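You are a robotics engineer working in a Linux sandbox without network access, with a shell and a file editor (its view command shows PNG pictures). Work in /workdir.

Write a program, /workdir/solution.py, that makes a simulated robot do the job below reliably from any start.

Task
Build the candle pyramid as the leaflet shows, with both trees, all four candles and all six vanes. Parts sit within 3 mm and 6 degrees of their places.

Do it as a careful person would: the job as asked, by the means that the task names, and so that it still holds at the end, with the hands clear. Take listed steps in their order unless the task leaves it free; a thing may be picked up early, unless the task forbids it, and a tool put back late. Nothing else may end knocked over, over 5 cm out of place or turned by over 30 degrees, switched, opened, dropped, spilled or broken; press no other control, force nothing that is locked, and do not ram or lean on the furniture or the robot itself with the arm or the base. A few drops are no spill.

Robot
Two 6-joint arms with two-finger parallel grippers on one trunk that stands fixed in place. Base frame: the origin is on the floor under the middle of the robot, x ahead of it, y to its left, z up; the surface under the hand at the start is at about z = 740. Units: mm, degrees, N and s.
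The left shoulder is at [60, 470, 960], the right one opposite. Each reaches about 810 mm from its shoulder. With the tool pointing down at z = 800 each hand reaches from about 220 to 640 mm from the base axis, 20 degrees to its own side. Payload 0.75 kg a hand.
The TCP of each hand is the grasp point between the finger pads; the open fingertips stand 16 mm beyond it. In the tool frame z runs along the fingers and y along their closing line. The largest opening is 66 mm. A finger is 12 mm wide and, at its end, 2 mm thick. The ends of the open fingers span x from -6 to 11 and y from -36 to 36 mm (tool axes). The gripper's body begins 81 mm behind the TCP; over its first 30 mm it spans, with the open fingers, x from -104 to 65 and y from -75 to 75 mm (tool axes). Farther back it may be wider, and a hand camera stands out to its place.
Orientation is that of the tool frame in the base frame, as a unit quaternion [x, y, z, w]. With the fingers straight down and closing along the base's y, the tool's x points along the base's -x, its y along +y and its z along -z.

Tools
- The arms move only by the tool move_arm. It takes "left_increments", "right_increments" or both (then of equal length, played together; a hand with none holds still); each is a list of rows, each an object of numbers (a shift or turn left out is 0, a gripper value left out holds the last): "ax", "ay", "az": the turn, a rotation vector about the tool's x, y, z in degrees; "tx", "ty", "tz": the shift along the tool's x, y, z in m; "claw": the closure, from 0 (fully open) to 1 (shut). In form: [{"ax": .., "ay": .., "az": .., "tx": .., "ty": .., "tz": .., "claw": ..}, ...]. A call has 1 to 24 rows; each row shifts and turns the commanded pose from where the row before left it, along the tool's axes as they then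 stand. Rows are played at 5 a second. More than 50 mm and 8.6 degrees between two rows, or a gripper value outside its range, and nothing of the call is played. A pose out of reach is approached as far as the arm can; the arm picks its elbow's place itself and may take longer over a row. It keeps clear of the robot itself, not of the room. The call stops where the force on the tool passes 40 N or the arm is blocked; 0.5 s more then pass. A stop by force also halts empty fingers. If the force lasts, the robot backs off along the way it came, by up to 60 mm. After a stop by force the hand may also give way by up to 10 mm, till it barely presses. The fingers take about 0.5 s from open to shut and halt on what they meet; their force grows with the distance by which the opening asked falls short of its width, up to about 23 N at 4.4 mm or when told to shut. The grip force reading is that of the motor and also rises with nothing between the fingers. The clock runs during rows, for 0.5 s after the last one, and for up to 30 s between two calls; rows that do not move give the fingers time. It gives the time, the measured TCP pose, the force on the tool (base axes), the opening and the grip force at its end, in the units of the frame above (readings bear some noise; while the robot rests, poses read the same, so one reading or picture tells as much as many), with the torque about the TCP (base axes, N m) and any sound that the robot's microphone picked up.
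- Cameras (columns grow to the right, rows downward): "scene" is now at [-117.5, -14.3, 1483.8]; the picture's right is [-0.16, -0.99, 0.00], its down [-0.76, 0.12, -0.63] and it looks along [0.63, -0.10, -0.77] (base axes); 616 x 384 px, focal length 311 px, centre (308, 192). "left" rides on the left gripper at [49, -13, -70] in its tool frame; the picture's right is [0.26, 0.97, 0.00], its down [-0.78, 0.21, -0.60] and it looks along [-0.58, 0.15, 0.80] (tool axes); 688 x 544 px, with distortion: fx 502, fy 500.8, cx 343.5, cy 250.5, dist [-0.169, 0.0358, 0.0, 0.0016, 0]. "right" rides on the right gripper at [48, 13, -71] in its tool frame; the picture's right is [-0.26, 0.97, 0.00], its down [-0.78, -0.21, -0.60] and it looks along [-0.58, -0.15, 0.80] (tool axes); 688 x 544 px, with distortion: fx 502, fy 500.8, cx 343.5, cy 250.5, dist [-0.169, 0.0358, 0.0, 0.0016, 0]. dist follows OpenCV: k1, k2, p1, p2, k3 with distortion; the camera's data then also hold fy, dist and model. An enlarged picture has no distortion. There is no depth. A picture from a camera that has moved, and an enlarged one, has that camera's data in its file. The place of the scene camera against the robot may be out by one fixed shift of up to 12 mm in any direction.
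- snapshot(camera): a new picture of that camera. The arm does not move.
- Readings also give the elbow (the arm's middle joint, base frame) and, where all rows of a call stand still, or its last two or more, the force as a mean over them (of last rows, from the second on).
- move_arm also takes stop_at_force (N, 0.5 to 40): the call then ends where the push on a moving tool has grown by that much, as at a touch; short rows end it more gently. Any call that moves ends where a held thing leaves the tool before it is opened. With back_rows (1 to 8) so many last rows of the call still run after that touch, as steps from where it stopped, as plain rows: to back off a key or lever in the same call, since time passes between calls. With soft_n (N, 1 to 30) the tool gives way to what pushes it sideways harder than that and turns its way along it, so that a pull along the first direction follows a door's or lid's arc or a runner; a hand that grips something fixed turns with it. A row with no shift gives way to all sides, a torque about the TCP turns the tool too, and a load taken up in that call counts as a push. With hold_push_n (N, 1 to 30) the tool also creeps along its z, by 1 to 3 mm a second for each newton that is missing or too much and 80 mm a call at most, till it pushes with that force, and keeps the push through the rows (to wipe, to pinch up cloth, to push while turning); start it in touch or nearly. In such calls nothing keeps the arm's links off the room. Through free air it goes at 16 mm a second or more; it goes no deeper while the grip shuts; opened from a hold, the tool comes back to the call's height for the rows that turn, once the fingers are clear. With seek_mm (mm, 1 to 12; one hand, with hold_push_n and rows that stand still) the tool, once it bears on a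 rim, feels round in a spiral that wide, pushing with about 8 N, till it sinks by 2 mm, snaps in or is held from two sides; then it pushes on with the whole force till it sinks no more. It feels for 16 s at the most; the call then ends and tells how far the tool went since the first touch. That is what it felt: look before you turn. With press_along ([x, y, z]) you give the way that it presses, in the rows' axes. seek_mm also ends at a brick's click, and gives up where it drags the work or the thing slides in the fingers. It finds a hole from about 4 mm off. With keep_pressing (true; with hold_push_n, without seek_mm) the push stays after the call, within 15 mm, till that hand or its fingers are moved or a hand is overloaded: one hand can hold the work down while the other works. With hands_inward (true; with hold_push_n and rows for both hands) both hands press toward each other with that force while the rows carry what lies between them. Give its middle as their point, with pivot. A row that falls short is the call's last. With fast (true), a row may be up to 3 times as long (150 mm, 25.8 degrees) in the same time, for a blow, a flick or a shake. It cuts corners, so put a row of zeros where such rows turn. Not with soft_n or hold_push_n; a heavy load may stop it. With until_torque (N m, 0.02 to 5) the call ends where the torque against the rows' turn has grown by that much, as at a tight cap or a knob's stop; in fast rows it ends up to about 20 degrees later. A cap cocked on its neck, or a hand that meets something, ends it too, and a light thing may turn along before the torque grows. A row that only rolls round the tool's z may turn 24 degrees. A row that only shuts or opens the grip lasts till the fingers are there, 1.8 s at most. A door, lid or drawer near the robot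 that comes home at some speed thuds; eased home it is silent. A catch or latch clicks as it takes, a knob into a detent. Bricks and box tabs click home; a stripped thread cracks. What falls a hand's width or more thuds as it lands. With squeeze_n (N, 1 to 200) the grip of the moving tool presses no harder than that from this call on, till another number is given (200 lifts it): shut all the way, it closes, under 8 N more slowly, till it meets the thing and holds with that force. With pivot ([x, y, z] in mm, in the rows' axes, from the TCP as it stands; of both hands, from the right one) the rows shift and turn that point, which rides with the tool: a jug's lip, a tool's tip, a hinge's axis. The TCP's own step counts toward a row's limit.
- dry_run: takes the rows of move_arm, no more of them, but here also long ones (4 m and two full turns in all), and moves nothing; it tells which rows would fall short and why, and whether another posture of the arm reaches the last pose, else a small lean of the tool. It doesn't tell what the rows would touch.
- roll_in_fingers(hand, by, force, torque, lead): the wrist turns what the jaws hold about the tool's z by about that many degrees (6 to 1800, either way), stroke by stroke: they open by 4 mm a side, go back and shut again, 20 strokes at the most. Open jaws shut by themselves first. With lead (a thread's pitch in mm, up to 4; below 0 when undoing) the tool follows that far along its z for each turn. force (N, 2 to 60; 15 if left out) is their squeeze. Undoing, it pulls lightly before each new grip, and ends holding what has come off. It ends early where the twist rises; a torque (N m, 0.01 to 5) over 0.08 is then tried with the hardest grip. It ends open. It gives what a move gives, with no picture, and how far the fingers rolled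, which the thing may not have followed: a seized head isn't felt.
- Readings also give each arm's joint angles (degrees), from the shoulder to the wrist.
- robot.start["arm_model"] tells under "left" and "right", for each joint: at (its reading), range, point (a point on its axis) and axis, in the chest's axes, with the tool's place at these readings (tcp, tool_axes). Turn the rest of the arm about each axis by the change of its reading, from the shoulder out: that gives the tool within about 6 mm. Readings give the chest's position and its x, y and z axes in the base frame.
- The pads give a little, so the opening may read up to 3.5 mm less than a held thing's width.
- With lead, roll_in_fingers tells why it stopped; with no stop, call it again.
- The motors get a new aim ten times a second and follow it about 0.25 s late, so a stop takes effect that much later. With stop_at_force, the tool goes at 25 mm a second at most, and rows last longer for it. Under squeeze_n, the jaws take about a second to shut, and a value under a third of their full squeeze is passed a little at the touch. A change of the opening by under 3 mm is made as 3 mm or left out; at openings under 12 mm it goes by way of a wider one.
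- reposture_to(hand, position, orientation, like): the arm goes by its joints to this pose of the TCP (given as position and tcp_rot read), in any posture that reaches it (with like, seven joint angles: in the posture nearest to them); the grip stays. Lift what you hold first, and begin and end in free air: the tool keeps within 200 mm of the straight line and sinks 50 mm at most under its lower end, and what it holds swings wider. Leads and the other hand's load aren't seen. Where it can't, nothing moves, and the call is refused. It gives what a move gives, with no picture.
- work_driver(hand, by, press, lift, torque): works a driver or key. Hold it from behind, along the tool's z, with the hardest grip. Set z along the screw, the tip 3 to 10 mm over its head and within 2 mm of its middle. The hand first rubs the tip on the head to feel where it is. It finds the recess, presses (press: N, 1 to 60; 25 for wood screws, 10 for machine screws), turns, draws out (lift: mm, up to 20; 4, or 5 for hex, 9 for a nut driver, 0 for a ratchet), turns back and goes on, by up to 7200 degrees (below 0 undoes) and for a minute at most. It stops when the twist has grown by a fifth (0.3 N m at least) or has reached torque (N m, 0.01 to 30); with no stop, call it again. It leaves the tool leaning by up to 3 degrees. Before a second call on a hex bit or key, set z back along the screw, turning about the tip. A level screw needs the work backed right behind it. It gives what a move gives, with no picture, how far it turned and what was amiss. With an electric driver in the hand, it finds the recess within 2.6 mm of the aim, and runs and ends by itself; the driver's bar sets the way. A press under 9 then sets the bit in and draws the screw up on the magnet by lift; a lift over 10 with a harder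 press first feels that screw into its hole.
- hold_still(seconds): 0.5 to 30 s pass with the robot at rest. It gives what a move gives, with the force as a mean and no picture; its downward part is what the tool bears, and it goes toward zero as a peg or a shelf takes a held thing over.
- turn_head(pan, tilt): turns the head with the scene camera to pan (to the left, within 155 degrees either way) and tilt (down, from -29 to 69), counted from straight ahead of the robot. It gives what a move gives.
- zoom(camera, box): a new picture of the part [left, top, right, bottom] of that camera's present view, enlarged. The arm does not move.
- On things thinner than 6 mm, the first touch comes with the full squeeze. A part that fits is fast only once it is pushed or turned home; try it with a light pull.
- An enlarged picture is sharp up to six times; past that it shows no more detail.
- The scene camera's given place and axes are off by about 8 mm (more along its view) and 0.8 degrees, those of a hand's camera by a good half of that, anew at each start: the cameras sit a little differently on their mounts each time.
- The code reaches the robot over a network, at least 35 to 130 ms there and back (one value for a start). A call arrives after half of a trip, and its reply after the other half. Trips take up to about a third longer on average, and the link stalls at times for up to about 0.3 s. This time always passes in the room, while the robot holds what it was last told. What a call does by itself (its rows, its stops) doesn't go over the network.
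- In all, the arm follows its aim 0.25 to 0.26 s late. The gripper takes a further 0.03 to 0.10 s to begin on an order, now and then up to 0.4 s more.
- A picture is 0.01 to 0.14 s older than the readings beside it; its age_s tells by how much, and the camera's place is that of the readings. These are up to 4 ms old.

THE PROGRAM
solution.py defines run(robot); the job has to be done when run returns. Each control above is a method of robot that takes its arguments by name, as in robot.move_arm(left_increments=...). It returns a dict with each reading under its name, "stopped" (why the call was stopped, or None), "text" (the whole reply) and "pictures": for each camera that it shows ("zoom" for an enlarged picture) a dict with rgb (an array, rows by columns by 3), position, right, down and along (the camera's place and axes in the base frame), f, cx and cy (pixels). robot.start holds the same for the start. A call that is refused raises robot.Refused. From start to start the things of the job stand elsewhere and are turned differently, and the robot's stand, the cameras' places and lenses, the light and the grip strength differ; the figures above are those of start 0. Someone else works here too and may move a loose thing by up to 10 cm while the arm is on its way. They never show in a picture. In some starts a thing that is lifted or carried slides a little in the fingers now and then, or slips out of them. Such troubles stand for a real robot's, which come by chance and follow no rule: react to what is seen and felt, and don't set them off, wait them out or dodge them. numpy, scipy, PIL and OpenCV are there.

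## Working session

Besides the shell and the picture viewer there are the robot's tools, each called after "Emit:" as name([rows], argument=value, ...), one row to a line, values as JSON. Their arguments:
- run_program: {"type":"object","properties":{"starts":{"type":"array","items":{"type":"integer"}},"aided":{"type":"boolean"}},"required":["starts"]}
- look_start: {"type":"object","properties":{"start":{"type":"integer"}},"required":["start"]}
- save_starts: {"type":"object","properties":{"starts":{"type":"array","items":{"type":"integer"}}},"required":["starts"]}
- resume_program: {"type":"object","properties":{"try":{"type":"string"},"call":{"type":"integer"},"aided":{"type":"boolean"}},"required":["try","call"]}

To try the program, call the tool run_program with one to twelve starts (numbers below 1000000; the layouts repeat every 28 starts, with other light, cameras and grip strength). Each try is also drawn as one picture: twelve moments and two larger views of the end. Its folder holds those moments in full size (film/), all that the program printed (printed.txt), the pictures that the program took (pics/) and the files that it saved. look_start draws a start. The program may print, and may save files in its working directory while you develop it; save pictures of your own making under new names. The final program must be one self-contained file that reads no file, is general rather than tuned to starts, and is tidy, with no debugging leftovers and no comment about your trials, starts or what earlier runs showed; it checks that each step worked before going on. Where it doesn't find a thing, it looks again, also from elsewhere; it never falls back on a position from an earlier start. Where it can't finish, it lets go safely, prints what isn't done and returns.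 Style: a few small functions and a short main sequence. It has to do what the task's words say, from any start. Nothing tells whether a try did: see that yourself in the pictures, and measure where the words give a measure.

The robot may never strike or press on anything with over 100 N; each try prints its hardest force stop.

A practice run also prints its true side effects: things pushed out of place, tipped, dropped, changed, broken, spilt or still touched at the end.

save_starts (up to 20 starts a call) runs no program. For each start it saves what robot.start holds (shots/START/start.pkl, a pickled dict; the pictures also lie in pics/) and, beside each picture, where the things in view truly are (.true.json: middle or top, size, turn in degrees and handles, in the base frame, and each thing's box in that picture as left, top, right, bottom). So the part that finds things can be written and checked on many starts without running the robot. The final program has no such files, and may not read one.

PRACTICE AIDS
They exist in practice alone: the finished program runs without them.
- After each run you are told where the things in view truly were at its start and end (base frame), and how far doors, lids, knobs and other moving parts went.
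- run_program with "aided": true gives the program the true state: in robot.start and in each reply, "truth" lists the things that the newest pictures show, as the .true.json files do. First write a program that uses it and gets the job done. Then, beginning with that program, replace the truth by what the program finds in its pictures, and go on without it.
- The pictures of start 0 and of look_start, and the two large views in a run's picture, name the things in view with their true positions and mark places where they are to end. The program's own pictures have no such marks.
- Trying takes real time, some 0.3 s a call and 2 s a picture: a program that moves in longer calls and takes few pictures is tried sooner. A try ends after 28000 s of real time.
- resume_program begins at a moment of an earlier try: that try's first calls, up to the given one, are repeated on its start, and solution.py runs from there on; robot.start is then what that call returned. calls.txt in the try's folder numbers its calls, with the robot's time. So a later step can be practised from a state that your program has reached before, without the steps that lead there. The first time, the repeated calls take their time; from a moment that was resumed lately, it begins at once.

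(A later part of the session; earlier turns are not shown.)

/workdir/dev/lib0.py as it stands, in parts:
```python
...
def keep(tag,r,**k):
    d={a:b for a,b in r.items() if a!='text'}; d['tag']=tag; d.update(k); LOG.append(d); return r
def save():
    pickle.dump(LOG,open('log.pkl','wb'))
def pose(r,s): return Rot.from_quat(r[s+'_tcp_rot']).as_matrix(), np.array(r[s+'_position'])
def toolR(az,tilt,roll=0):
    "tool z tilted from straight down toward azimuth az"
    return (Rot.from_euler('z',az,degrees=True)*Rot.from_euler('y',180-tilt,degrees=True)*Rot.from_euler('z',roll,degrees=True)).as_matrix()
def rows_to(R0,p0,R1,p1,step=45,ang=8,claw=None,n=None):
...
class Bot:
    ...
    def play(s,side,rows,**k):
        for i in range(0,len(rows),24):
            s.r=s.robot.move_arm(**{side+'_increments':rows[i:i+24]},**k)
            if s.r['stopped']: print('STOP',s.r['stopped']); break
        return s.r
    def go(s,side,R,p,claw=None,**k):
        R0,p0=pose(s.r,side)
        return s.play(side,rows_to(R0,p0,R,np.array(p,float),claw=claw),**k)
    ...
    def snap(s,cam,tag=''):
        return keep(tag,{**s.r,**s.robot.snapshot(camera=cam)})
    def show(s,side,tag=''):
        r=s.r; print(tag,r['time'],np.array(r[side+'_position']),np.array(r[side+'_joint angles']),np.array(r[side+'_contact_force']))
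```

Emit:
run_program(starts=[0])

```text
start 0: the program ran to its end; ended at 48 s after 58 calls; force stops 0; side effects: none; picture: runs/005_start0/film.png
truly, at the start (base frame, mm): pyramid base middle [495.0, -122.0, 760.0], turned -89.0 degrees; slim candle middle [375.0, -328.0, 783.0], turned -93.0 degrees; slim candle middle [371.0, -394.0, 783.0], turned -93.0 degrees; slim candle middle [368.0, -460.0, 783.0], turned -93.0 degrees; slim candle middle [364.0, -526.0, 783.0], turned -93.0 degrees; turntable middle [520.0, -340.0, 771.0], turned 6.0 degrees; little fir tree middle [303.0, -178.0, 772.0], turned 135.0 degrees; little fir tree middle [293.0, -443.0, 772.0], turned -58.0 degrees; turned post middle [538.0, -462.0, 806.0], turned -93.0 degrees; turned post middle [536.0, -510.0, 806.0], turned -93.0 degrees; cross beam middle [669.0, -483.0, 759.0], turned 57.0 degrees; centre shaft middle [533.0, -558.0, 810.0], turned -93.0 degrees; fan hub middle [443.0, -556.0, 773.0], turned 35.0 degrees; fan vane middle [429.0, 410.0, 752.0], turned 110.0 degrees; fan vane middle [340.0, 248.0, 753.0], turned 1.0 degrees; fan vane middle [403.0, 95.0, 756.0], turned -151.0 degrees
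truly, at the end (base frame, mm): pyramid base middle [495.0, -122.0, 760.0], turned -89.0 degrees; slim candle middle [375.0, -328.0, 783.0], turned -93.0 degrees; slim candle middle [371.0, -394.0, 783.0], turned -93.0 degrees; slim candle middle [368.0, -460.0, 783.0], turned -93.0 degrees; slim candle middle [364.0, -526.0, 783.0], turned -93.0 degrees; turntable middle [520.0, -340.0, 771.0], turned 6.0 degrees; little fir tree middle [303.0, -178.0, 772.0], turned 135.0 degrees; little fir tree middle [293.0, -443.0, 772.0], turned -58.0 degrees; turned post middle [538.0, -462.0, 806.0], turned -93.0 degrees; turned post middle [536.0, -510.0, 806.0], turned -93.0 degrees; cross beam middle [669.0, -483.0, 759.0], turned 57.0 degrees; centre shaft middle [533.0, -558.0, 810.0], turned -93.0 degrees; fan hub middle [443.0, -556.0, 773.0], turned 35.0 degrees; fan vane middle [429.0, 410.0, 752.0], turned 110.0 degrees; fan vane middle [340.0, 248.0, 753.0], turned 1.0 degrees; fan vane middle [403.0, 95.0, 756.0], turned -151.0 degrees
7.2] [ 38.4  20.2   0.  101.8   4.7  23.6  -7.4] [-2.4 -0.3  1. ]
1 -1 33.1 [ 469.1 -137.9  897.2] [ 38.3  20.2   0.  101.8   4.9  23.6  -7.8] [-1.9 -1.3  0.2]
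1 -1 33.8 [ 469.2 -138.   897.2] [ 38.3  20.2   0.  101.8   5.   23.6  -7.9] [3.8 3.7 0.2]
1 -1 34.5 [ 469.2 -138.   897.2] [ 38.3  20.2   0.  101.8   5.   23.6  -7.9] [1.8 2.2 1.6]
1 -1 35.3 [ 470.2 -139.5  897.2] [ 38.1  20.2   0.  101.9   5.3  23.6  -8.3] [4.  3.9 0.9]
1 -1 36.0 [ 470.1 -139.6  897.2] [ 38.1  20.2   0.  101.9   5.3  23.5  -8.3] [3.6 3.4 1.9]
2 1 36.8 [ 470.1 -139.6  897.1] [ 38.1  20.2   0.  101.9   5.3  23.5  -8.3] [6.1 5.1 0.1]
2 1 37.5 [ 470.  -139.7  897. ] [ 38.1  20.2   0.  101.9   5.3  23.5  -8.3] [ 6.   4.5 -1.4]
2 1 38.3 [ 469.8 -139.9  896.9] [ 38.1  20.2   0.  101.9   5.3  23.6  -8.3] [ 5.3  4.7 -2.9]
2 1 39.0 [ 469.7 -140.   896.8] [ 38.1  20.2   0.  102.    5.3  23.6  -8.3] [ 6.4  4.5 -3.4]
2 1 39.8 [ 469.5 -140.3  896.5] [ 38.1  20.2   0.  102.    5.3  23.8  -8.3] [ 4.1  2.9 -3.1]
2 1 40.5 [ 469.3 -140.4  896.5] [ 38.1  20.1   0.  102.    5.3  23.8  -8.3] [ 5.4  5.2 -4.2]
2 1 41.2 [ 468.8 -140.6  896.1] [ 38.   20.1   0.  102.    5.3  24.   -8.3] [ 2.8  2.5 -4.6]
2 1 42.0 [ 468.5 -140.8  896. ] [ 38.   20.1   0.  102.    5.3  24.2  -8.3] [ 3.2  2.9 -4.4]
2 -1 42.7 [ 468.5 -140.8  896.1] [ 38.   20.1   0.  102.    5.3  24.2  -8.3] [ 2.   2.6 -4.7]
2 -1 43.5 [ 468.5 -140.8  896.3] [ 38.   20.1   0.  102.    5.3  24.2  -8.3] [ 4.5  4.5 -2.6]
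2 -1 44.2 [ 468.6 -140.8  896.4] [ 38.   20.1   0.  102.    5.3  24.2  -8.3] [ 5.1  4.3 -2.7]
2 -1 45.0 [ 468.9 -140.8  896.7] [ 38.   20.1   0.  102.    5.3  24.   -8.3] [ 4.7  5.3 -0.8]
2 -1 45.7 [ 469.3 -140.6  897. ] [ 38.   20.1   0.  102.    5.3  23.9  -8.3] [ 5.1  4.7 -0.2]
2 -1 46.5 [ 469.4 -140.6  897.1] [ 38.   20.    0.  102.    5.3  23.8  -8.3] [ 4.4  4.5 -1.2]
2 -1 47.2 [ 469.6 -140.3  897.3] [ 38.   20.    0.  102.    5.3  23.7  -8.3] [3.5 3.9 0.1]
2 -1 47.9 [ 469.7 -140.3  897.4] [ 38.   20.    0.  102.    5.3  23.6  -8.3] [2.6 1.5 0.7]
real 16.96674418449402
dict_keys(['stopped', 'text', 'taken', 'pictures']) taken 0.570277214050293
{'stopped': None, 'text': 'right hand would fall short: row 1 (row 1: joint 2 at its end (1 is at the shoulder); short by 41.0 mm and 0.0 degrees; no clear posture reaches the last pose from here)', 'right hand would fall short': 'row 1 (row 1: joint 2 at its end (1 is at the shoulder); short by 41.0 mm and 0.0 degrees; no clear posture reaches the last pose from here)', 'pictures': {}}
```

```bash
cd /workdir; cat runs/005*/printed.txt | cut -c1-900
```

```text
arrive 4.8 [ 468.1 -145.1  898.8] [ 37.7  19.4   0.  102.6   5.4  24.2  -8.6] [-8.4 -6.3  1.7]
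zero 5.7 [ 469.3 -144.1  899.7] [ 37.7  19.4   0.  102.6   5.6  23.7  -8.8] [-7.  -4.9  1.1]
zero 6.4 [ 469.4 -144.   899.8] [ 37.7  19.4   0.  102.6   5.6  23.7  -8.8] [-6.2 -4.1  2.7]
zero 7.1 [ 469.5 -144.   899.8] [ 37.7  19.4   0.  102.5   5.6  23.7  -8.8] [-5.7 -3.7  2.3]
hold 9.7 [ 469.8 -143.8  900. ] [ 37.7  19.5   0.  102.5   5.6  23.7  -8.8] [-4.7 -2.7  2. ]
hold 12.2 [ 469.9 -143.2  899.9] [ 37.7  19.5   0.  102.4   5.7  23.6  -8.8] [-4.6 -2.7  1.4]
0 1 13.0 [ 470.  -143.1  899.9] [ 37.7  19.5   0.  102.4   5.7  23.6  -8.8] [-5.5 -4.5  2.6]
0 1 13.7 [ 470.1 -143.1  899.2] [ 37.7  19.6   0.  102.4   5.7  23.6  -8.8] [-8.9 -5.7  1.6]
0 1 14.5 [ 470.1 -143.1  898.7] [ 37.7  19.7   0.  102.4   5.7  23.6  -8.8] [-7.6 -5.7  2.6]
0 1 15.2 [ 470.  -142.8  898.5] [ 37.7  19.7   0.  102.3   5.8  23.6  -9. ] [-9.8 -6.5  0.2]
0 1 15.9 [ 470.9 -142.3  898.3] [ 37.7  19.9   0.  102.1   5.9  23.6  -9.2] [-9.9 -6.4  0.9]
0 1 16.7 [ 471.1 -142.3  898.4] [ 37.7  19.9   0.  102.1   5.9  23.6  -9.2] [-10.4  -6.4   0.9]
0 1 17.4 [ 471.8 -141.6  898.2] [ 37.7  20.1   0.  101.9   5.9  23.6  -9.2] [-10.   -7.1   0.4]
0 1 18.2 [ 473.2 -142.1  898.3] [ 37.5  20.2   0.  101.8   6.   23.6  -9.4] [-11.2  -7.1  -0.3]
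0 -1 18.9 [ 473.3 -142.1  898.4] [ 37.5  20.2   0.  101.7   6.   23.6  -9.4] [-6.5 -5.4  0.9]
0 -1 19.7 [ 473.4 -142.   898.4] [ 37.5  20.2   0.  101.7   6.   23.6  -9.4] [-3.7 -3.9  0.7]
0 -1 20.4 [ 473.5 -142.   898.4] [ 37.5  20.2   0.  101.7   6.   23.6  -9.4] [-3.7 -3.   0.2]
0 -1 21.2 [ 473.6 -142.1  898.4] [ 37.5  20.2   0.  101.7   5.9  23.6  -9.2] [-0.5 -1.5  1.7]
0 -1 21.9 [ 473.6 -142.1  898.3] [ 37.6  20.2   0.  101.7   5.8  23.6  -9.1] [2.5 0.6 0.6]
0 -1 22.7 [ 472.6 -141.4  898.2] [ 37.7  20.2   0.  101.7   5.6  23.6  -8.8] [4.7 2.4 0.3]
0 -1 23.4 [ 472.4 -141.5  898. ] [ 37.7  20.2   0.  101.7   5.6  23.6  -8.8] [7.7 4.6 0. ]
0 -1 24.1 [ 471.8 -141.8  896.9] [ 37.7  20.2   0.  101.9   5.6  23.6  -8.8] [ 7.2  4.1 -0.5]
1 1 24.9 [ 471.2 -141.3  896.8] [ 37.8  20.2   0.  101.9   5.5  23.6  -8.6] [ 4.3  2.2 -0.5]
1 1 25.6 [ 470.7 -140.8  896.8] [ 37.9  20.2   0.  101.9   5.3  23.6  -8.4] [ 1.9  0.6 -0.2]
1 1 26.4 [ 470.2 -140.2  896.7] [ 38.   20.2   0.  101.9   5.1  23.6  -8.2] [ 1.4  0.4 -0.4]
1 1 27.1 [ 470.2 -140.2  896.7] [ 38.   20.2   0.  101.9   5.1  23.6  -8.1] [-1.  -2.2 -0.6]
1 1 27.9 [ 469.9 -139.7  896.8] [ 38.1  20.2   0.  101.9   5.   23.6  -7.9] [-4.9 -3.5 -0.1]
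1 1 28.6 [ 469.8 -139.3  897.2] [ 38.2  20.2   0.  101.9   4.9  23.6  -7.8] [-4.1 -3.8 -0.5]
1 1 29.4 [ 469.6 -138.9  897.2] [ 38.2  20.2   0.  101.9   4.8  23.6  -7.6] [-5.1 -4.4 -0.9]
1 1 30.1 [ 468.8 -137.9  897. ] [ 38.4  20.2   0.  101.9   4.6  23.6  -7.3] [-7.1 -6.1 -0.3]
1 -1 30.8 [ 468.9 -137.9  897.1] [ 38.4  20.2   0.  101.8   4.6  23.6  -7.3] [-4.5 -2.8  0.5]
1 -1 31.6 [ 469.  -137.8  897.2] [ 38.4  20.2   0.  101.8   4.6  23.6  -7.3] [-4.1 -4.2  0.5]
1 -1 32.3 [ 468.9 -137.7  897.2] [ 38.4  20.2   0.  101.8   4.7  23.6  -7.4] [-2.4 -0.3  1. ]
1 -1 33.1 [ 469.1 -137.9  897.2] [ 38.3  20.2   0.  101.8   4.9  23.6  -7.8] [-1.9 -1.3  0.2]
1 -1 33.8 [ 469.2 -138.   897.2] [ 38.3  20.2   0.  101.8   5.   23.6  -7.9] [3.8 3.7 0.2]
1 -1 34.5 [ 469.2 -138.   897.2] [ 38.3  20.2   0.  101.8   5.   23.6  -7.9] [1.8 2.2 1.6]
1 -1 35.3 [ 470.2 -139.5  897.2] [ 38.1  20.2   0.  101.9   5.3  23.6  -8.3] [4.  3.9 0.9]
1 -1 36.0 [ 470.1 -139.6  897.2] [ 38.1  20.2   0.  101.9   5.3  23.5  -8.3] [3.6 3.4 1.9]
2 1 36.8 [ 470.1 -139.6  897.1] [ 38.1  20.2   0.  101.9   5.3  23.5  -8.3] [6.1 5.1 0.1]
2 1 37.5 [ 470.  -139.7  897. ] [ 38.1  20.2   0.  101.9   5.3  23.5  -8.3] [ 6.   4.5 -1.4]
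2 1 38.3 [ 469.8 -139.9  896.9] [ 38.1  20.2   0.  101.9   5.3  23.6  -8.3] [ 5.3  4.7 -2.9]
2 1 39.0 [ 469.7 -140.   896.8] [ 38.1  20.2   0.  102.    5.3  23.6  -8.3] [ 6.4  4.5 -3.4]
2 1 39.8 [ 469.5 -140.3  896.5] [ 38.1  20.2   0.  102.    5.3  23.8  -8.3] [ 4.1  2.9 -3.1]
2 1 40.5 [ 469.3 -140.4  896.5] [ 38.1  20.1   0.  102.    5.3  23.8  -8.3] [ 5.4  5.2 -4.2]
2 1 41.2 [ 468.8 -140.6  896.1] [ 38.   20.1   0.  102.    5.3  24.   -8.3] [ 2.8  2.5 -4.6]
2 1 42.0 [ 468.5 -140.8  896. ] [ 38.   20.1   0.  102.    5.3  24.2  -8.3] [ 3.2  2.9 -4.4]
2 -1 42.7 [ 468.5 -140.8  896.1] [ 38.   20.1   0.  102.    5.3  24.2  -8.3] [ 2.   2.6 -4.7]
2 -1 43.5 [ 468.5 -140.8  896.3] [ 38.   20.1   0.  102.    5.3  24.2  -8.3] [ 4.5  4.5 -2.6]
2 -1 44.2 [ 468.6 -140.8  896.4] [ 38.   20.1   0.  102.    5.3  24.2  -8.3] [ 5.1  4.3 -2.7]
2 -1 45.0 [ 468.9 -140.8  896.7] [ 38.   20.1   0.  102.    5.3  24.   -8.3] [ 4.7  5.3 -0.8]
2 -1 45.7 [ 469.3 -140.6  897. ] [ 38.   20.1   0.  102.    5.3  23.9  -8.3] [ 5.1  4.7 -0.2]
2 -1 46.5 [ 469.4 -140.6  897.1] [ 38.   20.    0.  102.    5.3  23.8  -8.3] [ 4.4  4.5 -1.2]
2 -1 47.2 [ 469.6 -140.3  897.3] [ 38.   20.    0.  102.    5.3  23.7  -8.3] [3.5 3.9 0.1]
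2 -1 47.9 [ 469.7 -140.3  897.4] [ 38.   20.    0.  102.    5.3  23.6  -8.3] [2.6 1.5 0.7]
real 16.96674418449402
dict_keys(['stopped', 'text', 'taken', 'pictures']) taken 0.570277214050293
{'stopped': None, 'text': 'right hand would fall short: row 1 (row 1: joint 2 at its end (1 is at the shoulder); short by 41.0 mm and 0.0 degrees; no clear posture reaches the last pose from here)', 'right hand would fall short': 'row 1 (row 1: joint 2 at its end (1 is at the shoulder); short by 41.0 mm and 0.0 degrees; no clear posture reaches the last pose from here)', 'pictures': {}}
```

```bash
cd /workdir; cat >> dev/lib0.py <<'E'
def project(p,X):
    d=np.array(X,float)-p['position']; z=d@p['along']
    return p['cx']+p['f']*(d@p['right'])/z, p['cy']+p['f']*(d@p['down'])/z, z
def zoom_at(b,cam,p,X,size,tag=''):
    u,v,z=project(p,X); H,W=p['rgb'].shape[:2]
    h=max(p['f']*size/z/2,H/12); w=h*W/H
    box=[int(round(t)) for t in (u-w,v-h,u+w,v+h)]
    box=[max(box[0],0),max(box[1],0),min(box[2],W),min(box[3],H)]
    return keep(tag,{**b.r,**b.robot.zoom(camera=cam,box=box)})
E
cat dev/lib0.py - > solution.py <<'E'
def run(robot):
    b=Bot(robot); keep('start',robot.start)
    b.go('left',toolR(0,0),[300,450,1050])
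    b.go('right',toolR(0,0),[300,-450,1050])
    b.go('right',toolR(90,90),[330,-60,1150]); b.show('right')
    b.r=robot.turn_head(pan=-15,tilt=35)
    p=b.snap('scene')['pictures']['scene']
    zoom_at(b,'scene',p,[330,-130,1150],260)
    b.go('right',toolR(90,90,90),[330,-60,1150]); b.show('right')
    zoom_at(b,'scene',p,[330,-130,1150],260)
    # left camera looks at right gripper
    b.go('left',toolR(-30,45),[250,150,1100]); b.show('left')
    b.snap('left')
    b.go('right',toolR(60,45,0),[450,-20,1000]); b.show('right')
    b.snap('left'); b.snap('right')
    p=b.snap('scene')['pictures']['scene']
    zoom_at(b,'scene',p,[430,-60,1050],260)
    for c in (0.5,0.8,1):
        b.play('right',[dict(claw=c)]); print(b.r['right_opening'],b.r['right_gripper_force']); b.snap('right'); b.snap('left')
    save()
E
```

```text
(no output)
```

Emit:
run_program(starts=[0])

```text
start 0: the program ran to its end; ended at 20 s after 24 calls; force stops 0; side effects: none; picture: runs/006_start0/film.png
truly, at the start (base frame, mm): pyramid base middle [495.0, -122.0, 760.0], turned -89.0 degrees; slim candle middle [375.0, -328.0, 783.0], turned -93.0 degrees; slim candle middle [371.0, -394.0, 783.0], turned -93.0 degrees; slim candle middle [368.0, -460.0, 783.0], turned -93.0 degrees; slim candle middle [364.0, -526.0, 783.0], turned -93.0 degrees; turntable middle [520.0, -340.0, 771.0], turned 6.0 degrees; little fir tree middle [303.0, -178.0, 772.0], turned 135.0 degrees; little fir tree middle [293.0, -443.0, 772.0], turned -58.0 degrees; turned post middle [538.0, -462.0, 806.0], turned -93.0 degrees; turned post middle [536.0, -510.0, 806.0], turned -93.0 degrees; cross beam middle [669.0, -483.0, 759.0], turned 57.0 degrees; centre shaft middle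 [533.0, -558.0, 810.0], turned -93.0 degrees; fan hub middle [443.0, -556.0, 773.0], turned 35.0 degrees; fan vane middle [429.0, 410.0, 752.0], turned 110.0 degrees; fan vane middle [340.0, 248.0, 753.0], turned 1.0 degrees; fan vane middle [403.0, 95.0, 756.0], turned -151.0 degrees
truly, at the end (base frame, mm): pyramid base middle [495.0, -122.0, 760.0], turned -89.0 degrees; slim candle middle [375.0, -328.0, 783.0], turned -93.0 degrees; slim candle middle [371.0, -394.0, 783.0], turned -93.0 degrees; slim candle middle [368.0, -460.0, 783.0], turned -93.0 degrees; slim candle middle [364.0, -526.0, 783.0], turned -93.0 degrees; turntable middle [520.0, -340.0, 771.0], turned 6.0 degrees; little fir tree middle [303.0, -178.0, 772.0], turned 135.0 degrees; little fir tree middle [293.0, -443.0, 772.0], turned -58.0 degrees; turned post middle [538.0, -462.0, 806.0], turned -93.0 degrees; turned post middle [536.0, -510.0, 806.0], turned -93.0 degrees; cross beam middle [669.0, -483.0, 759.0], turned 57.0 degrees; centre shaft middle [533.0, -558.0, 810.0], turned -93.0 degrees; fan hub middle [443.0, -556.0, 773.0], turned 35.0 degrees; fan vane middle [429.0, 410.0, 752.0], turned 110.0 degrees; fan vane middle [340.0, 248.0, 753.0], turned 1.0 degrees; fan vane middle [403.0, 95.0, 756.0], turned -151.0 degrees
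 7.8 [ 326.3  -63.6 1146.7] [  37.9   -0.4    0.   112.   105.1   54.5 -115.9] [-7.  -7.4 -1.7]
 12.1 [ 329.2  -60.3 1150.9] [ 37.9   0.5   0.  110.9 106.2  55.3 -27.3] [-7.4 -5.  -1. ]
 14.1 [ 247.6  155.6 1095.2] [ 75.2 -19.5   0.  114.3 -37.   57.1  57.5] [-1.5  6.8 -4.1]
 17.1 [448.9 -20.3 999. ] [ 45.6  22.1   0.   82.   19.2  34.2 -26. ] [ -9.6 -10.2  -3.2]
32.9 0.1
13.0 0.0
0.0 17.8
```

```bash
cd /workdir; cat > dev/mont.py <<'E'
import sys
from PIL import Image, ImageDraw
import glob,os
def mont(files,out,cols=3,scale=1.0):
    ims=[Image.open(f).convert('RGB') for f in files]
    w=max(i.width for i in ims); h=max(i.height for i in ims)
    rows=(len(ims)+cols-1)//cols
    M=Image.new('RGB',(w*cols,h*rows))
    for k,(i,f) in enumerate(zip(ims,files)):
        ImageDraw.Draw(i).text((3,3),os.path.basename(f),fill=(255,255,0))
        M.paste(i,((k%cols)*w,(k//cols)*h))
    if scale!=1: M=M.resize((int(M.width*scale),int(M.height*scale)),Image.LANCZOS)
    M.save(out)
if __name__=='__main__':
    mont(sys.argv[4:],sys.argv[1],int(sys.argv[2]),float(sys.argv[3]))
E
ls runs/006*/ runs/006*/pics | grep -v json; python3 dev/mont.py pics/a.png 3 0.9 $(ls runs/006*/pics/*.png | grep -v '/000' | grep -v scene| head -9)
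```

```text
runs/006_start0/:
calls.txt
film
film.png
log.pkl
pics
printed.txt
solution.py

runs/006_start0/pics:
000_left.png
000_right.png
000_scene.png
006_scene.png
007_zoom.png
009_zoom.png
012_left.png
014_left.png
015_right.png
016_scene.png
017_zoom.png
019_right.png
020_left.png
022_right.png
023_left.png
025_right.png
026_left.png
```

View /workdir/pics/a.png

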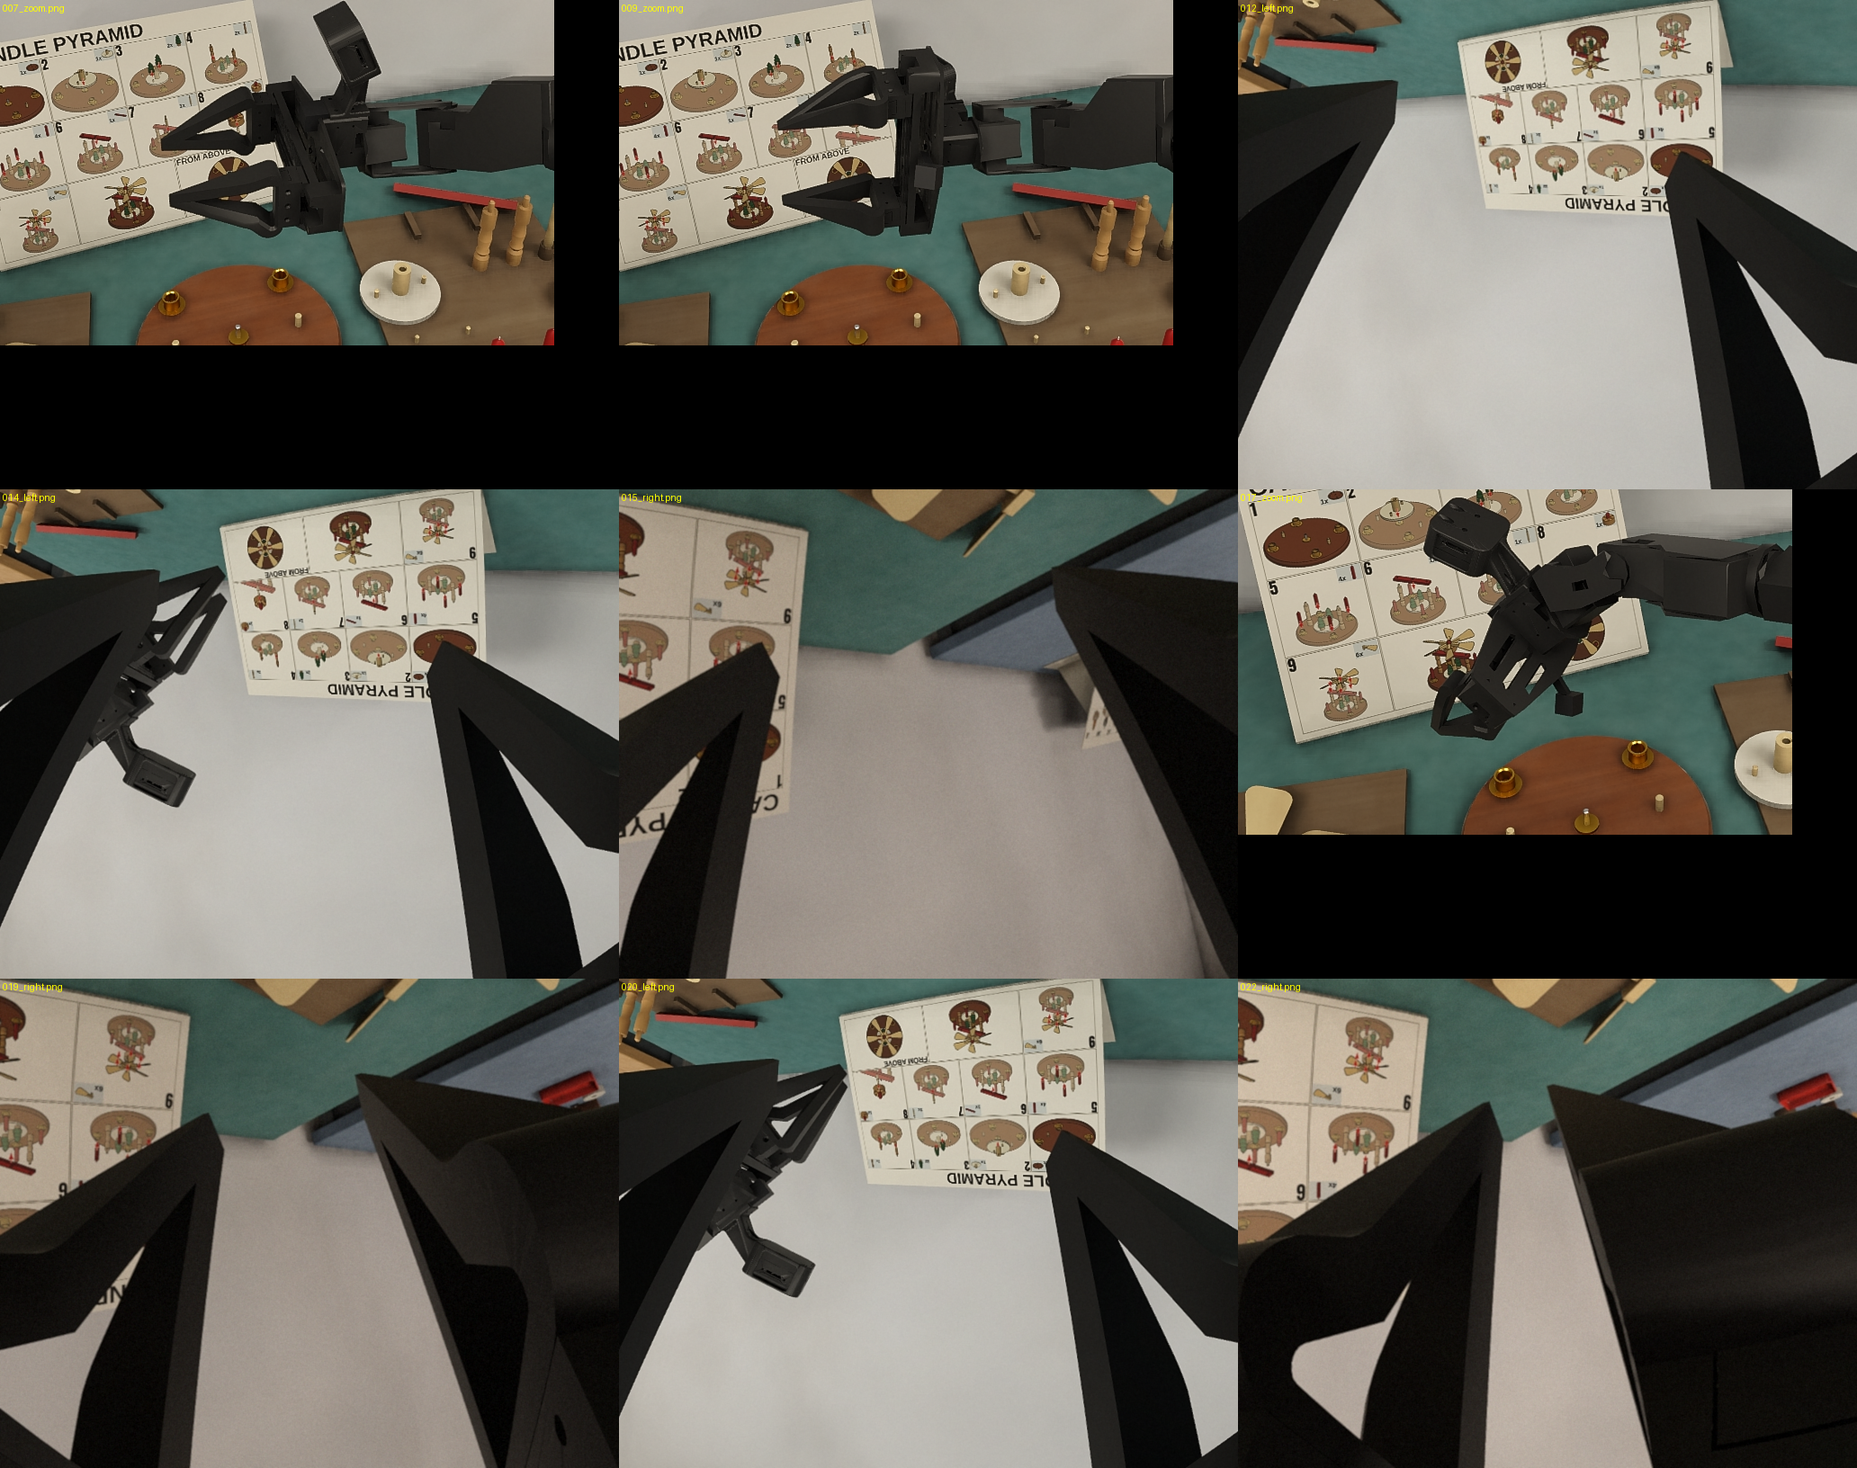

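```bash
cd /workdir
cat >> dev/lib0.py <<'E'
SH={'left':np.array([60,470,960.]),'right':np.array([60,-470,960.])}; SG={'left':-1,'right':1}
def rz(a): c,s=np.cos(np.radians(a)),np.sin(np.radians(a)); return np.array([[c,-s,0],[s,c,0],[0,0,1]])
def ry(a): c,s=np.cos(np.radians(a)),np.sin(np.radians(a)); return np.array([[c,0,s],[0,1,0],[-s,0,c]])
def fk(side,q):
    s=SG[side]; A=rz(s*q[0]); B=A@ry(q[1]); C=B@ry(q[2]); R=C@rz(s*q[3])@ry(q[4])@rz(s*q[5])
    return R, SH[side]+B@[60,0,300]+C@[0,0,300]+R@[0,0,200]
def ik(side,R,p):
    s=SG[side]; w=p-R[:,2]*200-SH[side]; a=np.degrees(np.arctan2(w[1],w[0])); r=np.hypot(w[0],w[1]); L=np.hypot(60,300); d=np.hypot(r,w[2])
    c=(d*d-L*L-9e4)/(2*L*300)
    if abs(c)>1: return None
    e=np.arccos(c); u=np.degrees(np.arctan2(r,w[2])-np.arctan2(300*np.sin(e),L+300*np.cos(e))); k=np.degrees(np.arctan2(60,300))
    q2=u-k; q3=np.degrees(e)+k
    M=(rz(a)@ry(q2+q3)).T@R
    return np.array([s*a,q2,q3,s*np.degrees(np.arctan2(M[1,2],M[0,2])),np.degrees(np.arccos(M[2,2])),s*np.degrees(np.arctan2(M[2,1],-M[2,0]))])
def qof(r,side): return np.delete(np.array(r[side+'_joint angles']),2)
CAMP={'left':np.array([49,-13,-70.]),'right':np.array([48,13,-71.])}
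CAMA={'left':np.array([-.58,.15,.80]),'right':np.array([-.58,-.15,.80])}
def lookpose(side,X,D,az,tilt,roll=0):
    R=toolR(az,tilt,roll); return R, np.array(X,float)-R@CAMA[side]*D-R@CAMP[side]
class JBot(Bot):
    def __init__(s,robot):
        super().__init__(robot); s.cmd={k:pose(s.r,k) for k in SH}; s.q={k:ik(k,*s.cmd[k]) for k in SH}
    def qrows(s,side,qs,claw=None,step=40,ang=7.5):
        rows=[]
        for q in qs:
            q0=s.q[side]; ps=[fk(side,q0+(q-q0)*t) for t in np.linspace(0,1,21)]
            m=max(max(np.linalg.norm(b[1]-a[1])/step,np.degrees(Rot.from_matrix(a[0].T@b[0]).magnitude())/ang) for a,b in zip(ps,ps[1:]))*20
            n=max(1,int(np.ceil(max(m,np.abs(q-q0).max()/12))))
            for i in range(1,n+1):
                P=fk(side,q0+(q-q0)*i/n); rows+=rows_to(*s.cmd[side],*P,n=1,claw=claw); s.cmd[side]=P
            s.q[side]=np.array(q,float)
        return rows
    def goq(s,side,*qs,still=0,claw=None,**k):
        return s.play(side,s.qrows(side,qs,claw)+[{}]*still,**k)
    def go(s,side,R,p,**k):
        q=ik(side,R,np.array(p,float))
        if q is None or q[4]<5 or q[4]>124 or q[1]>69 or abs(q[5])>173: print('unreachable',side,p,q); return False
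        s.goq(side,q,**k); return True
E
cat dev/lib0.py - > solution.py <<'E'
def run(robot):
    b=JBot(robot); keep('start',robot.start)
    def view(side,X,D,az,tilt,roll,zs,tag):
        R,p=lookpose(side,X,D,az,tilt,roll)
        if p[2]<865: print('low',tag,p); return
        b.go(side,*(lambda P:(P[0],np.r_[P[1][:2],max(P[1][2],980)]))(b.cmd[side]))
        if not b.go(side,R,np.r_[p[:2],max(p[2],980)]): return
        if not b.go(side,R,p,still=3): return
        P=b.snap(side,tag)['pictures'][side]
        for Y,s in zs: zoom_at(b,side,P,Y,s,tag+' zoom')
    b.go('left',toolR(0,0),[300,450,1050])
    b.go('right',toolR(0,0),[300,-450,1050])
    b.r=robot.turn_head(pan=0,tilt=50)
    p=b.snap('scene')['pictures']['scene']
    zoom_at(b,'scene',p,[495,-122,760],230,'base')
    for X in ([440,-330,770],[440,-520,790],[590,-470,790],[430,130,760],[430,330,760],[340,240,760],[540,240,760],[300,-180,770]): zoom_at(b,'scene',p,X,150,'tile')
    B=[495,-122,760]
    view('right',B,330,40,0,0,[(B,70),([421,-197,770],60),([495,-198,770],60)],'base')
    view('right',B,330,30,25,0,[(B,70),([421,-197,770],60),([495,-198,770],60)],'base')
    view('right',[520,-340,770],250,10,25,0,[([520,-340,770],100)],'turntable')
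    view('right',[520,-340,770],250,10,-25,0,[([520,-340,770],100)],'turntable')
    view('right',[536,-510,810],300,0,35,0,[([536,-510,810],150),([538,-462,850],60),([533,-558,855],60),([443,-556,775],80)],'posts')
    view('right',[443,-556,775],220,0,-30,0,[([443,-556,775],70),([368,-460,783],80)],'hub')
    view('right',[368,-460,783],260,30,20,0,[([368,-460,783],90)],'candle')
    view('right',[303,-178,772],280,60,22,0,[([303,-178,772],90)],'tree')
    view('right',[669,-483,759],250,0,0,0,[([669,-483,759],160)],'beam')
    b.go('right',toolR(0,0),[300,-450,1050])
    for az,tilt in ((0,-30),(-50,15),(30,10)):
        view('left',[429,410,752],260,az,tilt,0,[([429,410,752],130)],'vane')
    for az,tilt in ((-20,-25),(-70,15),(0,20),(-40,25)):
        view('left',[525,215,768],300,az,tilt,0,[([525,215,768],130)],'standing')
    save()
E
```

```text
(no output)
```

Emit:
run_program(starts=[0])

```text
start 0: the program ran to its end; ended at 77 s after 88 calls; force stops 0; side effects: none; picture: runs/007_start0/film.png
truly, at the start (base frame, mm): pyramid base middle [495.0, -122.0, 760.0], turned -89.0 degrees; slim candle middle [375.0, -328.0, 783.0], turned -93.0 degrees; slim candle middle [371.0, -394.0, 783.0], turned -93.0 degrees; slim candle middle [368.0, -460.0, 783.0], turned -93.0 degrees; slim candle middle [364.0, -526.0, 783.0], turned -93.0 degrees; turntable middle [520.0, -340.0, 771.0], turned 6.0 degrees; little fir tree middle [303.0, -178.0, 772.0], turned 135.0 degrees; little fir tree middle [293.0, -443.0, 772.0], turned -58.0 degrees; turned post middle [538.0, -462.0, 806.0], turned -93.0 degrees; turned post middle [536.0, -510.0, 806.0], turned -93.0 degrees; cross beam middle [669.0, -483.0, 759.0], turned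 57.0 degrees; centre shaft middle [533.0, -558.0, 810.0], turned -93.0 degrees; fan hub middle [443.0, -556.0, 773.0], turned 35.0 degrees; fan vane middle [429.0, 410.0, 752.0], turned 110.0 degrees; fan vane middle [340.0, 248.0, 753.0], turned 1.0 degrees; fan vane middle [403.0, 95.0, 756.0], turned -151.0 degrees
truly, at the end (base frame, mm): pyramid base middle [495.0, -122.0, 760.0], turned -89.0 degrees; slim candle middle [375.0, -328.0, 783.0], turned -93.0 degrees; slim candle middle [371.0, -394.0, 783.0], turned -93.0 degrees; slim candle middle [368.0, -460.0, 783.0], turned -93.0 degrees; slim candle middle [364.0, -526.0, 783.0], turned -93.0 degrees; turntable middle [520.0, -340.0, 771.0], turned 6.0 degrees; little fir tree middle [303.0, -178.0, 772.0], turned 135.0 degrees; little fir tree middle [293.0, -443.0, 772.0], turned -58.0 degrees; turned post middle [538.0, -462.0, 806.0], turned -93.0 degrees; turned post middle [536.0, -510.0, 806.0], turned -93.0 degrees; cross beam middle [669.0, -483.0, 759.0], turned 57.0 degrees; centre shaft middle [533.0, -558.0, 810.0], turned -93.0 degrees; fan hub middle [443.0, -556.0, 773.0], turned 35.0 degrees; fan vane middle [429.0, 410.0, 752.0], turned 110.0 degrees; fan vane middle [340.0, 248.0, 753.0], turned 1.0 degrees; fan vane middle [403.0, 95.0, 756.0], turned -151.0 degrees
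low turntable [ 375.48 -340.6   845.92]
low vane [322.92 495.97 858.95]
unreachable left [475.11 199.1  980.  ] None
```

```bash
cd /workdir; cat runs/007*/printed.txt; python3 - <<'E'
import pickle,glob
from PIL import Image
L=pickle.load(open(glob.glob('runs/007*/log.pkl')[0],'rb'))
import os; os.makedirs('pics/g',exist_ok=True)
for i,d in enumerate(L):
    for c,p in d['pictures'].items():
        Image.fromarray(p['rgb']).save(f'pics/g/{i:02d}.png'); print(i,d['tag'],c,p['rgb'].shape,round(p['f']),end=' | ')
E
python3 dev/mont.py pics/a.png 3 0.9 pics/g/{11,12,13,14,15,16,17,18,20}.png
```

```text
low turntable [ 375.48 -340.6   845.92]
low vane [322.92 495.97 858.95]
unreachable left [475.11 199.1  980.  ] None
0 start scene (384, 616, 3) 311 | 0 start right (544, 688, 3) 502 | 0 start left (544, 688, 3) 502 | 1  scene (384, 616, 3) 311 | 2 base zoom (384, 616, 3) 1573 | 3 tile zoom (384, 616, 3) 1862 | 4 tile zoom (384, 616, 3) 1868 | 5 tile zoom (384, 616, 3) 1862 | 6 tile zoom (384, 616, 3) 1862 | 7 tile zoom (384, 616, 3) 1862 | 8 tile zoom (384, 616, 3) 1868 | 9 tile zoom (384, 616, 3) 1862 | 10 tile zoom (384, 616, 3) 1868 | 11 base right (544, 688, 3) 502 | 12 base zoom zoom (541, 688, 3) 2546 | 13 base zoom zoom (541, 688, 3) 2235 | 14 base zoom zoom (541, 688, 3) 2689 | 15 base right (544, 688, 3) 502 | 16 base zoom zoom (541, 688, 3) 2522 | 17 base zoom zoom (541, 688, 3) 2084 | 18 base zoom zoom (541, 688, 3) 2642 | 19 turntable right (544, 688, 3) 502 | 20 turntable zoom zoom (541, 688, 3) 1338 | 21 posts right (544, 688, 3) 502 | 22 posts zoom zoom (541, 688, 3) 1035 | 23 posts zoom zoom (541, 688, 3) 2459 | 24 posts zoom zoom (541, 688, 3) 2500 | 25 posts zoom zoom (541, 688, 3) 1392 | 26 hub right (544, 688, 3) 502 | 27 hub zoom zoom (541, 688, 3) 1706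 | 28 hub zoom zoom (541, 688, 3) 1134 | 29 candle right (544, 688, 3) 502 | 30 candle zoom zoom (541, 688, 3) 1528 | 31 tree right (544, 688, 3) 502 | 32 tree zoom zoom (541, 688, 3) 1655 | 33 beam right (544, 688, 3) 502 | 34 beam zoom zoom (541, 688, 3) 810 | 35 vane left (544, 688, 3) 502 | 36 vane zoom zoom (541, 688, 3) 1068 | 37 vane left (544, 688, 3) 502 | 38 vane zoom zoom (541, 688, 3) 1067 | 39 standing left (544, 688, 3) 502 | 40 standing zoom zoom (541, 688, 3) 1223 | 41 standing left (544, 688, 3) 502 | 42 standing zoom zoom (541, 688, 3) 1229 | 43 standing left (544, 688, 3) 502 | 44 standing zoom zoom (541, 688, 3) 1223 | 
```

View /workdir/pics/a.png

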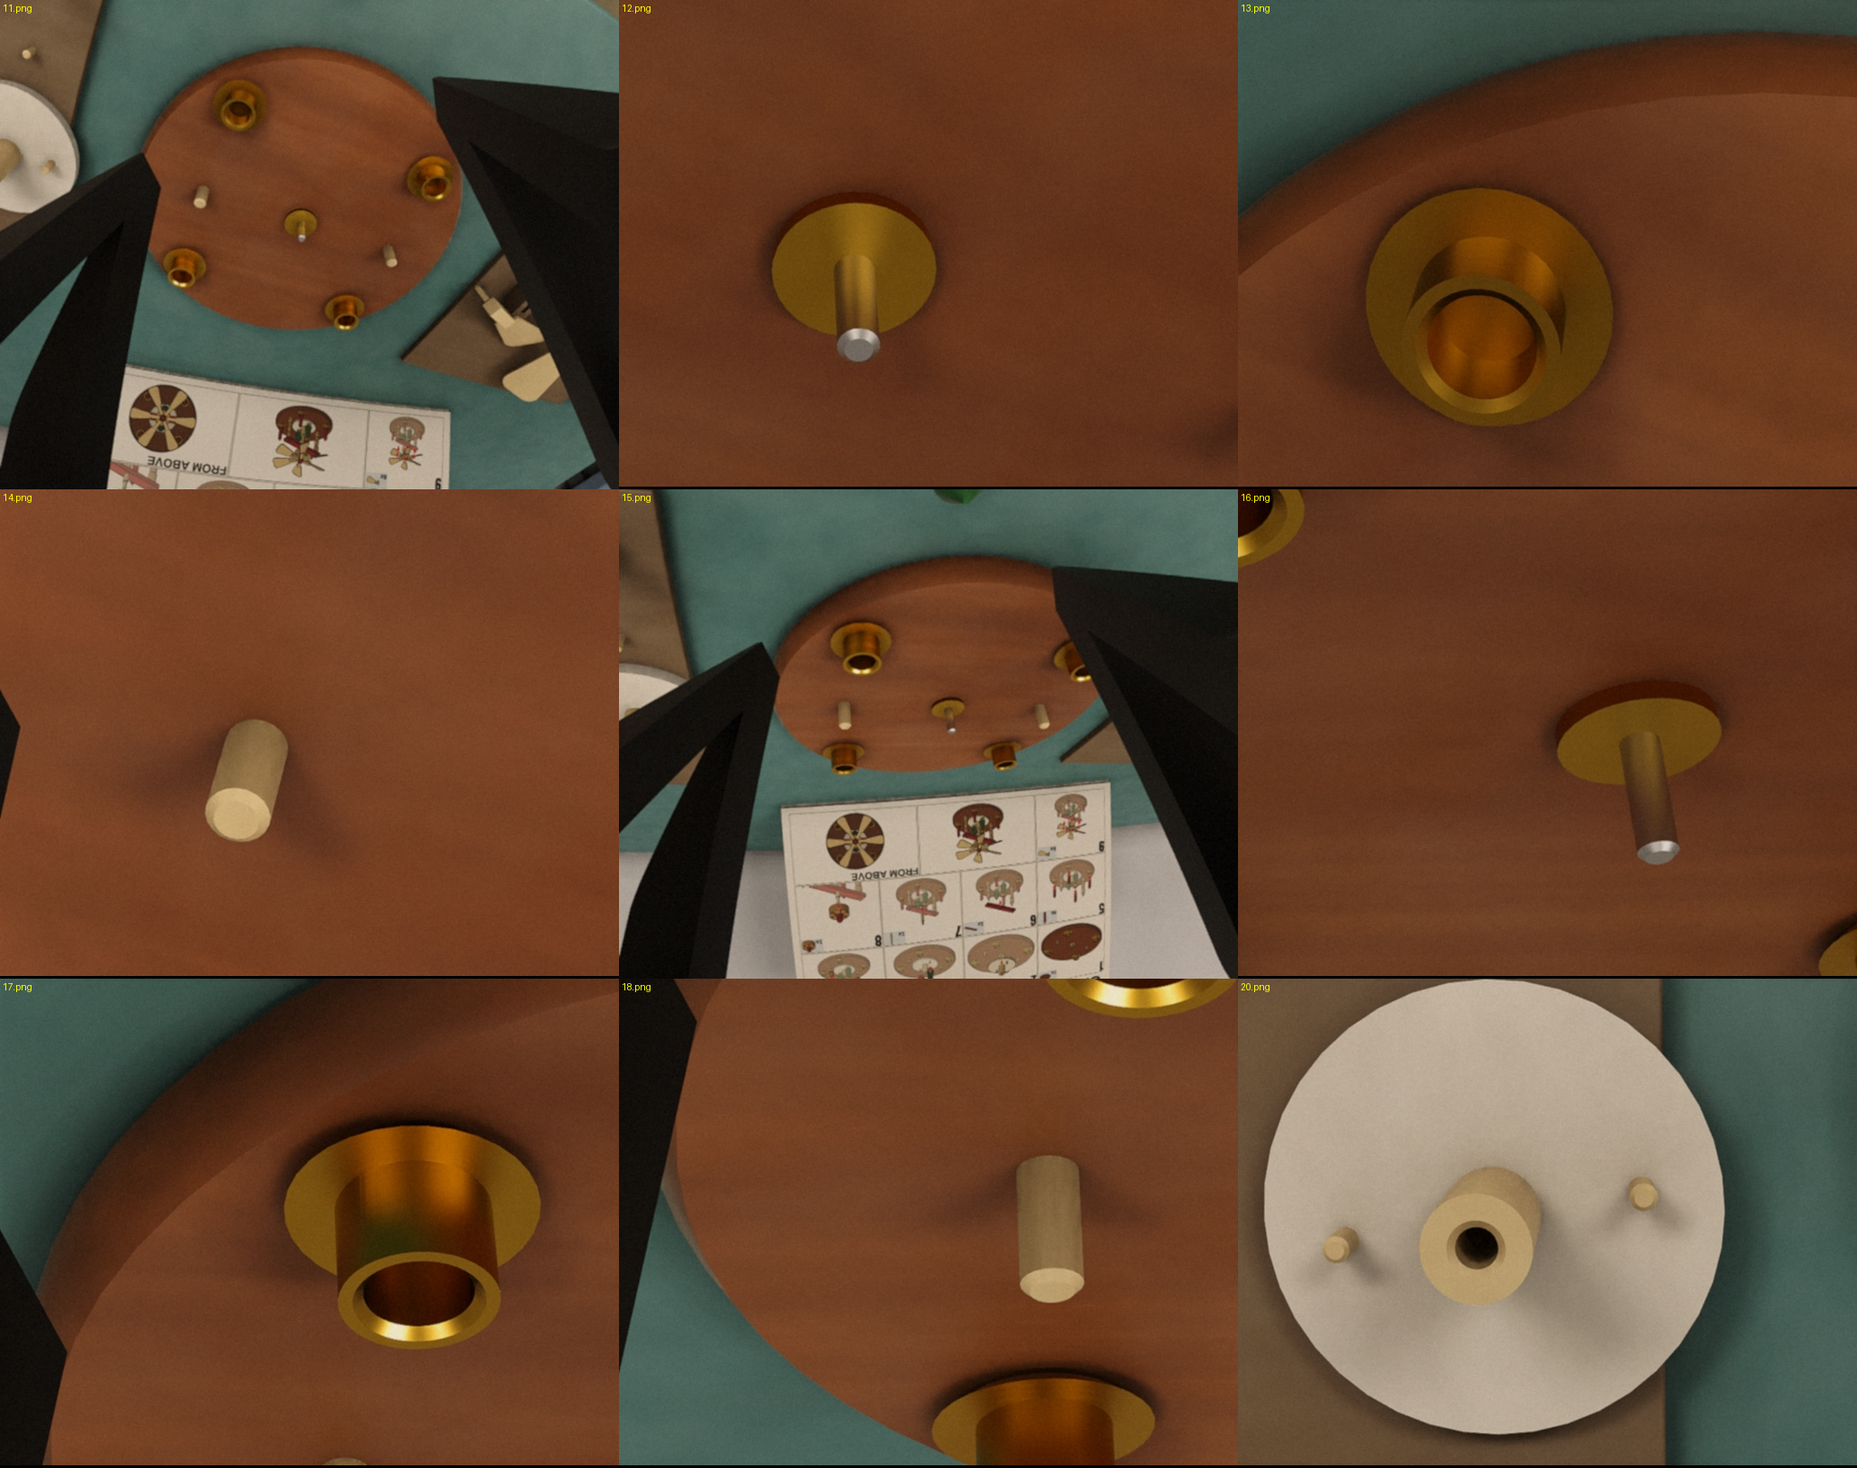

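```bash
cd /workdir; python3 dev/mont.py pics/a.png 4 0.72 pics/g/{22,23,25,27,30,32,34,36,38,40,42,44}.png
```

```text
(no output)
```

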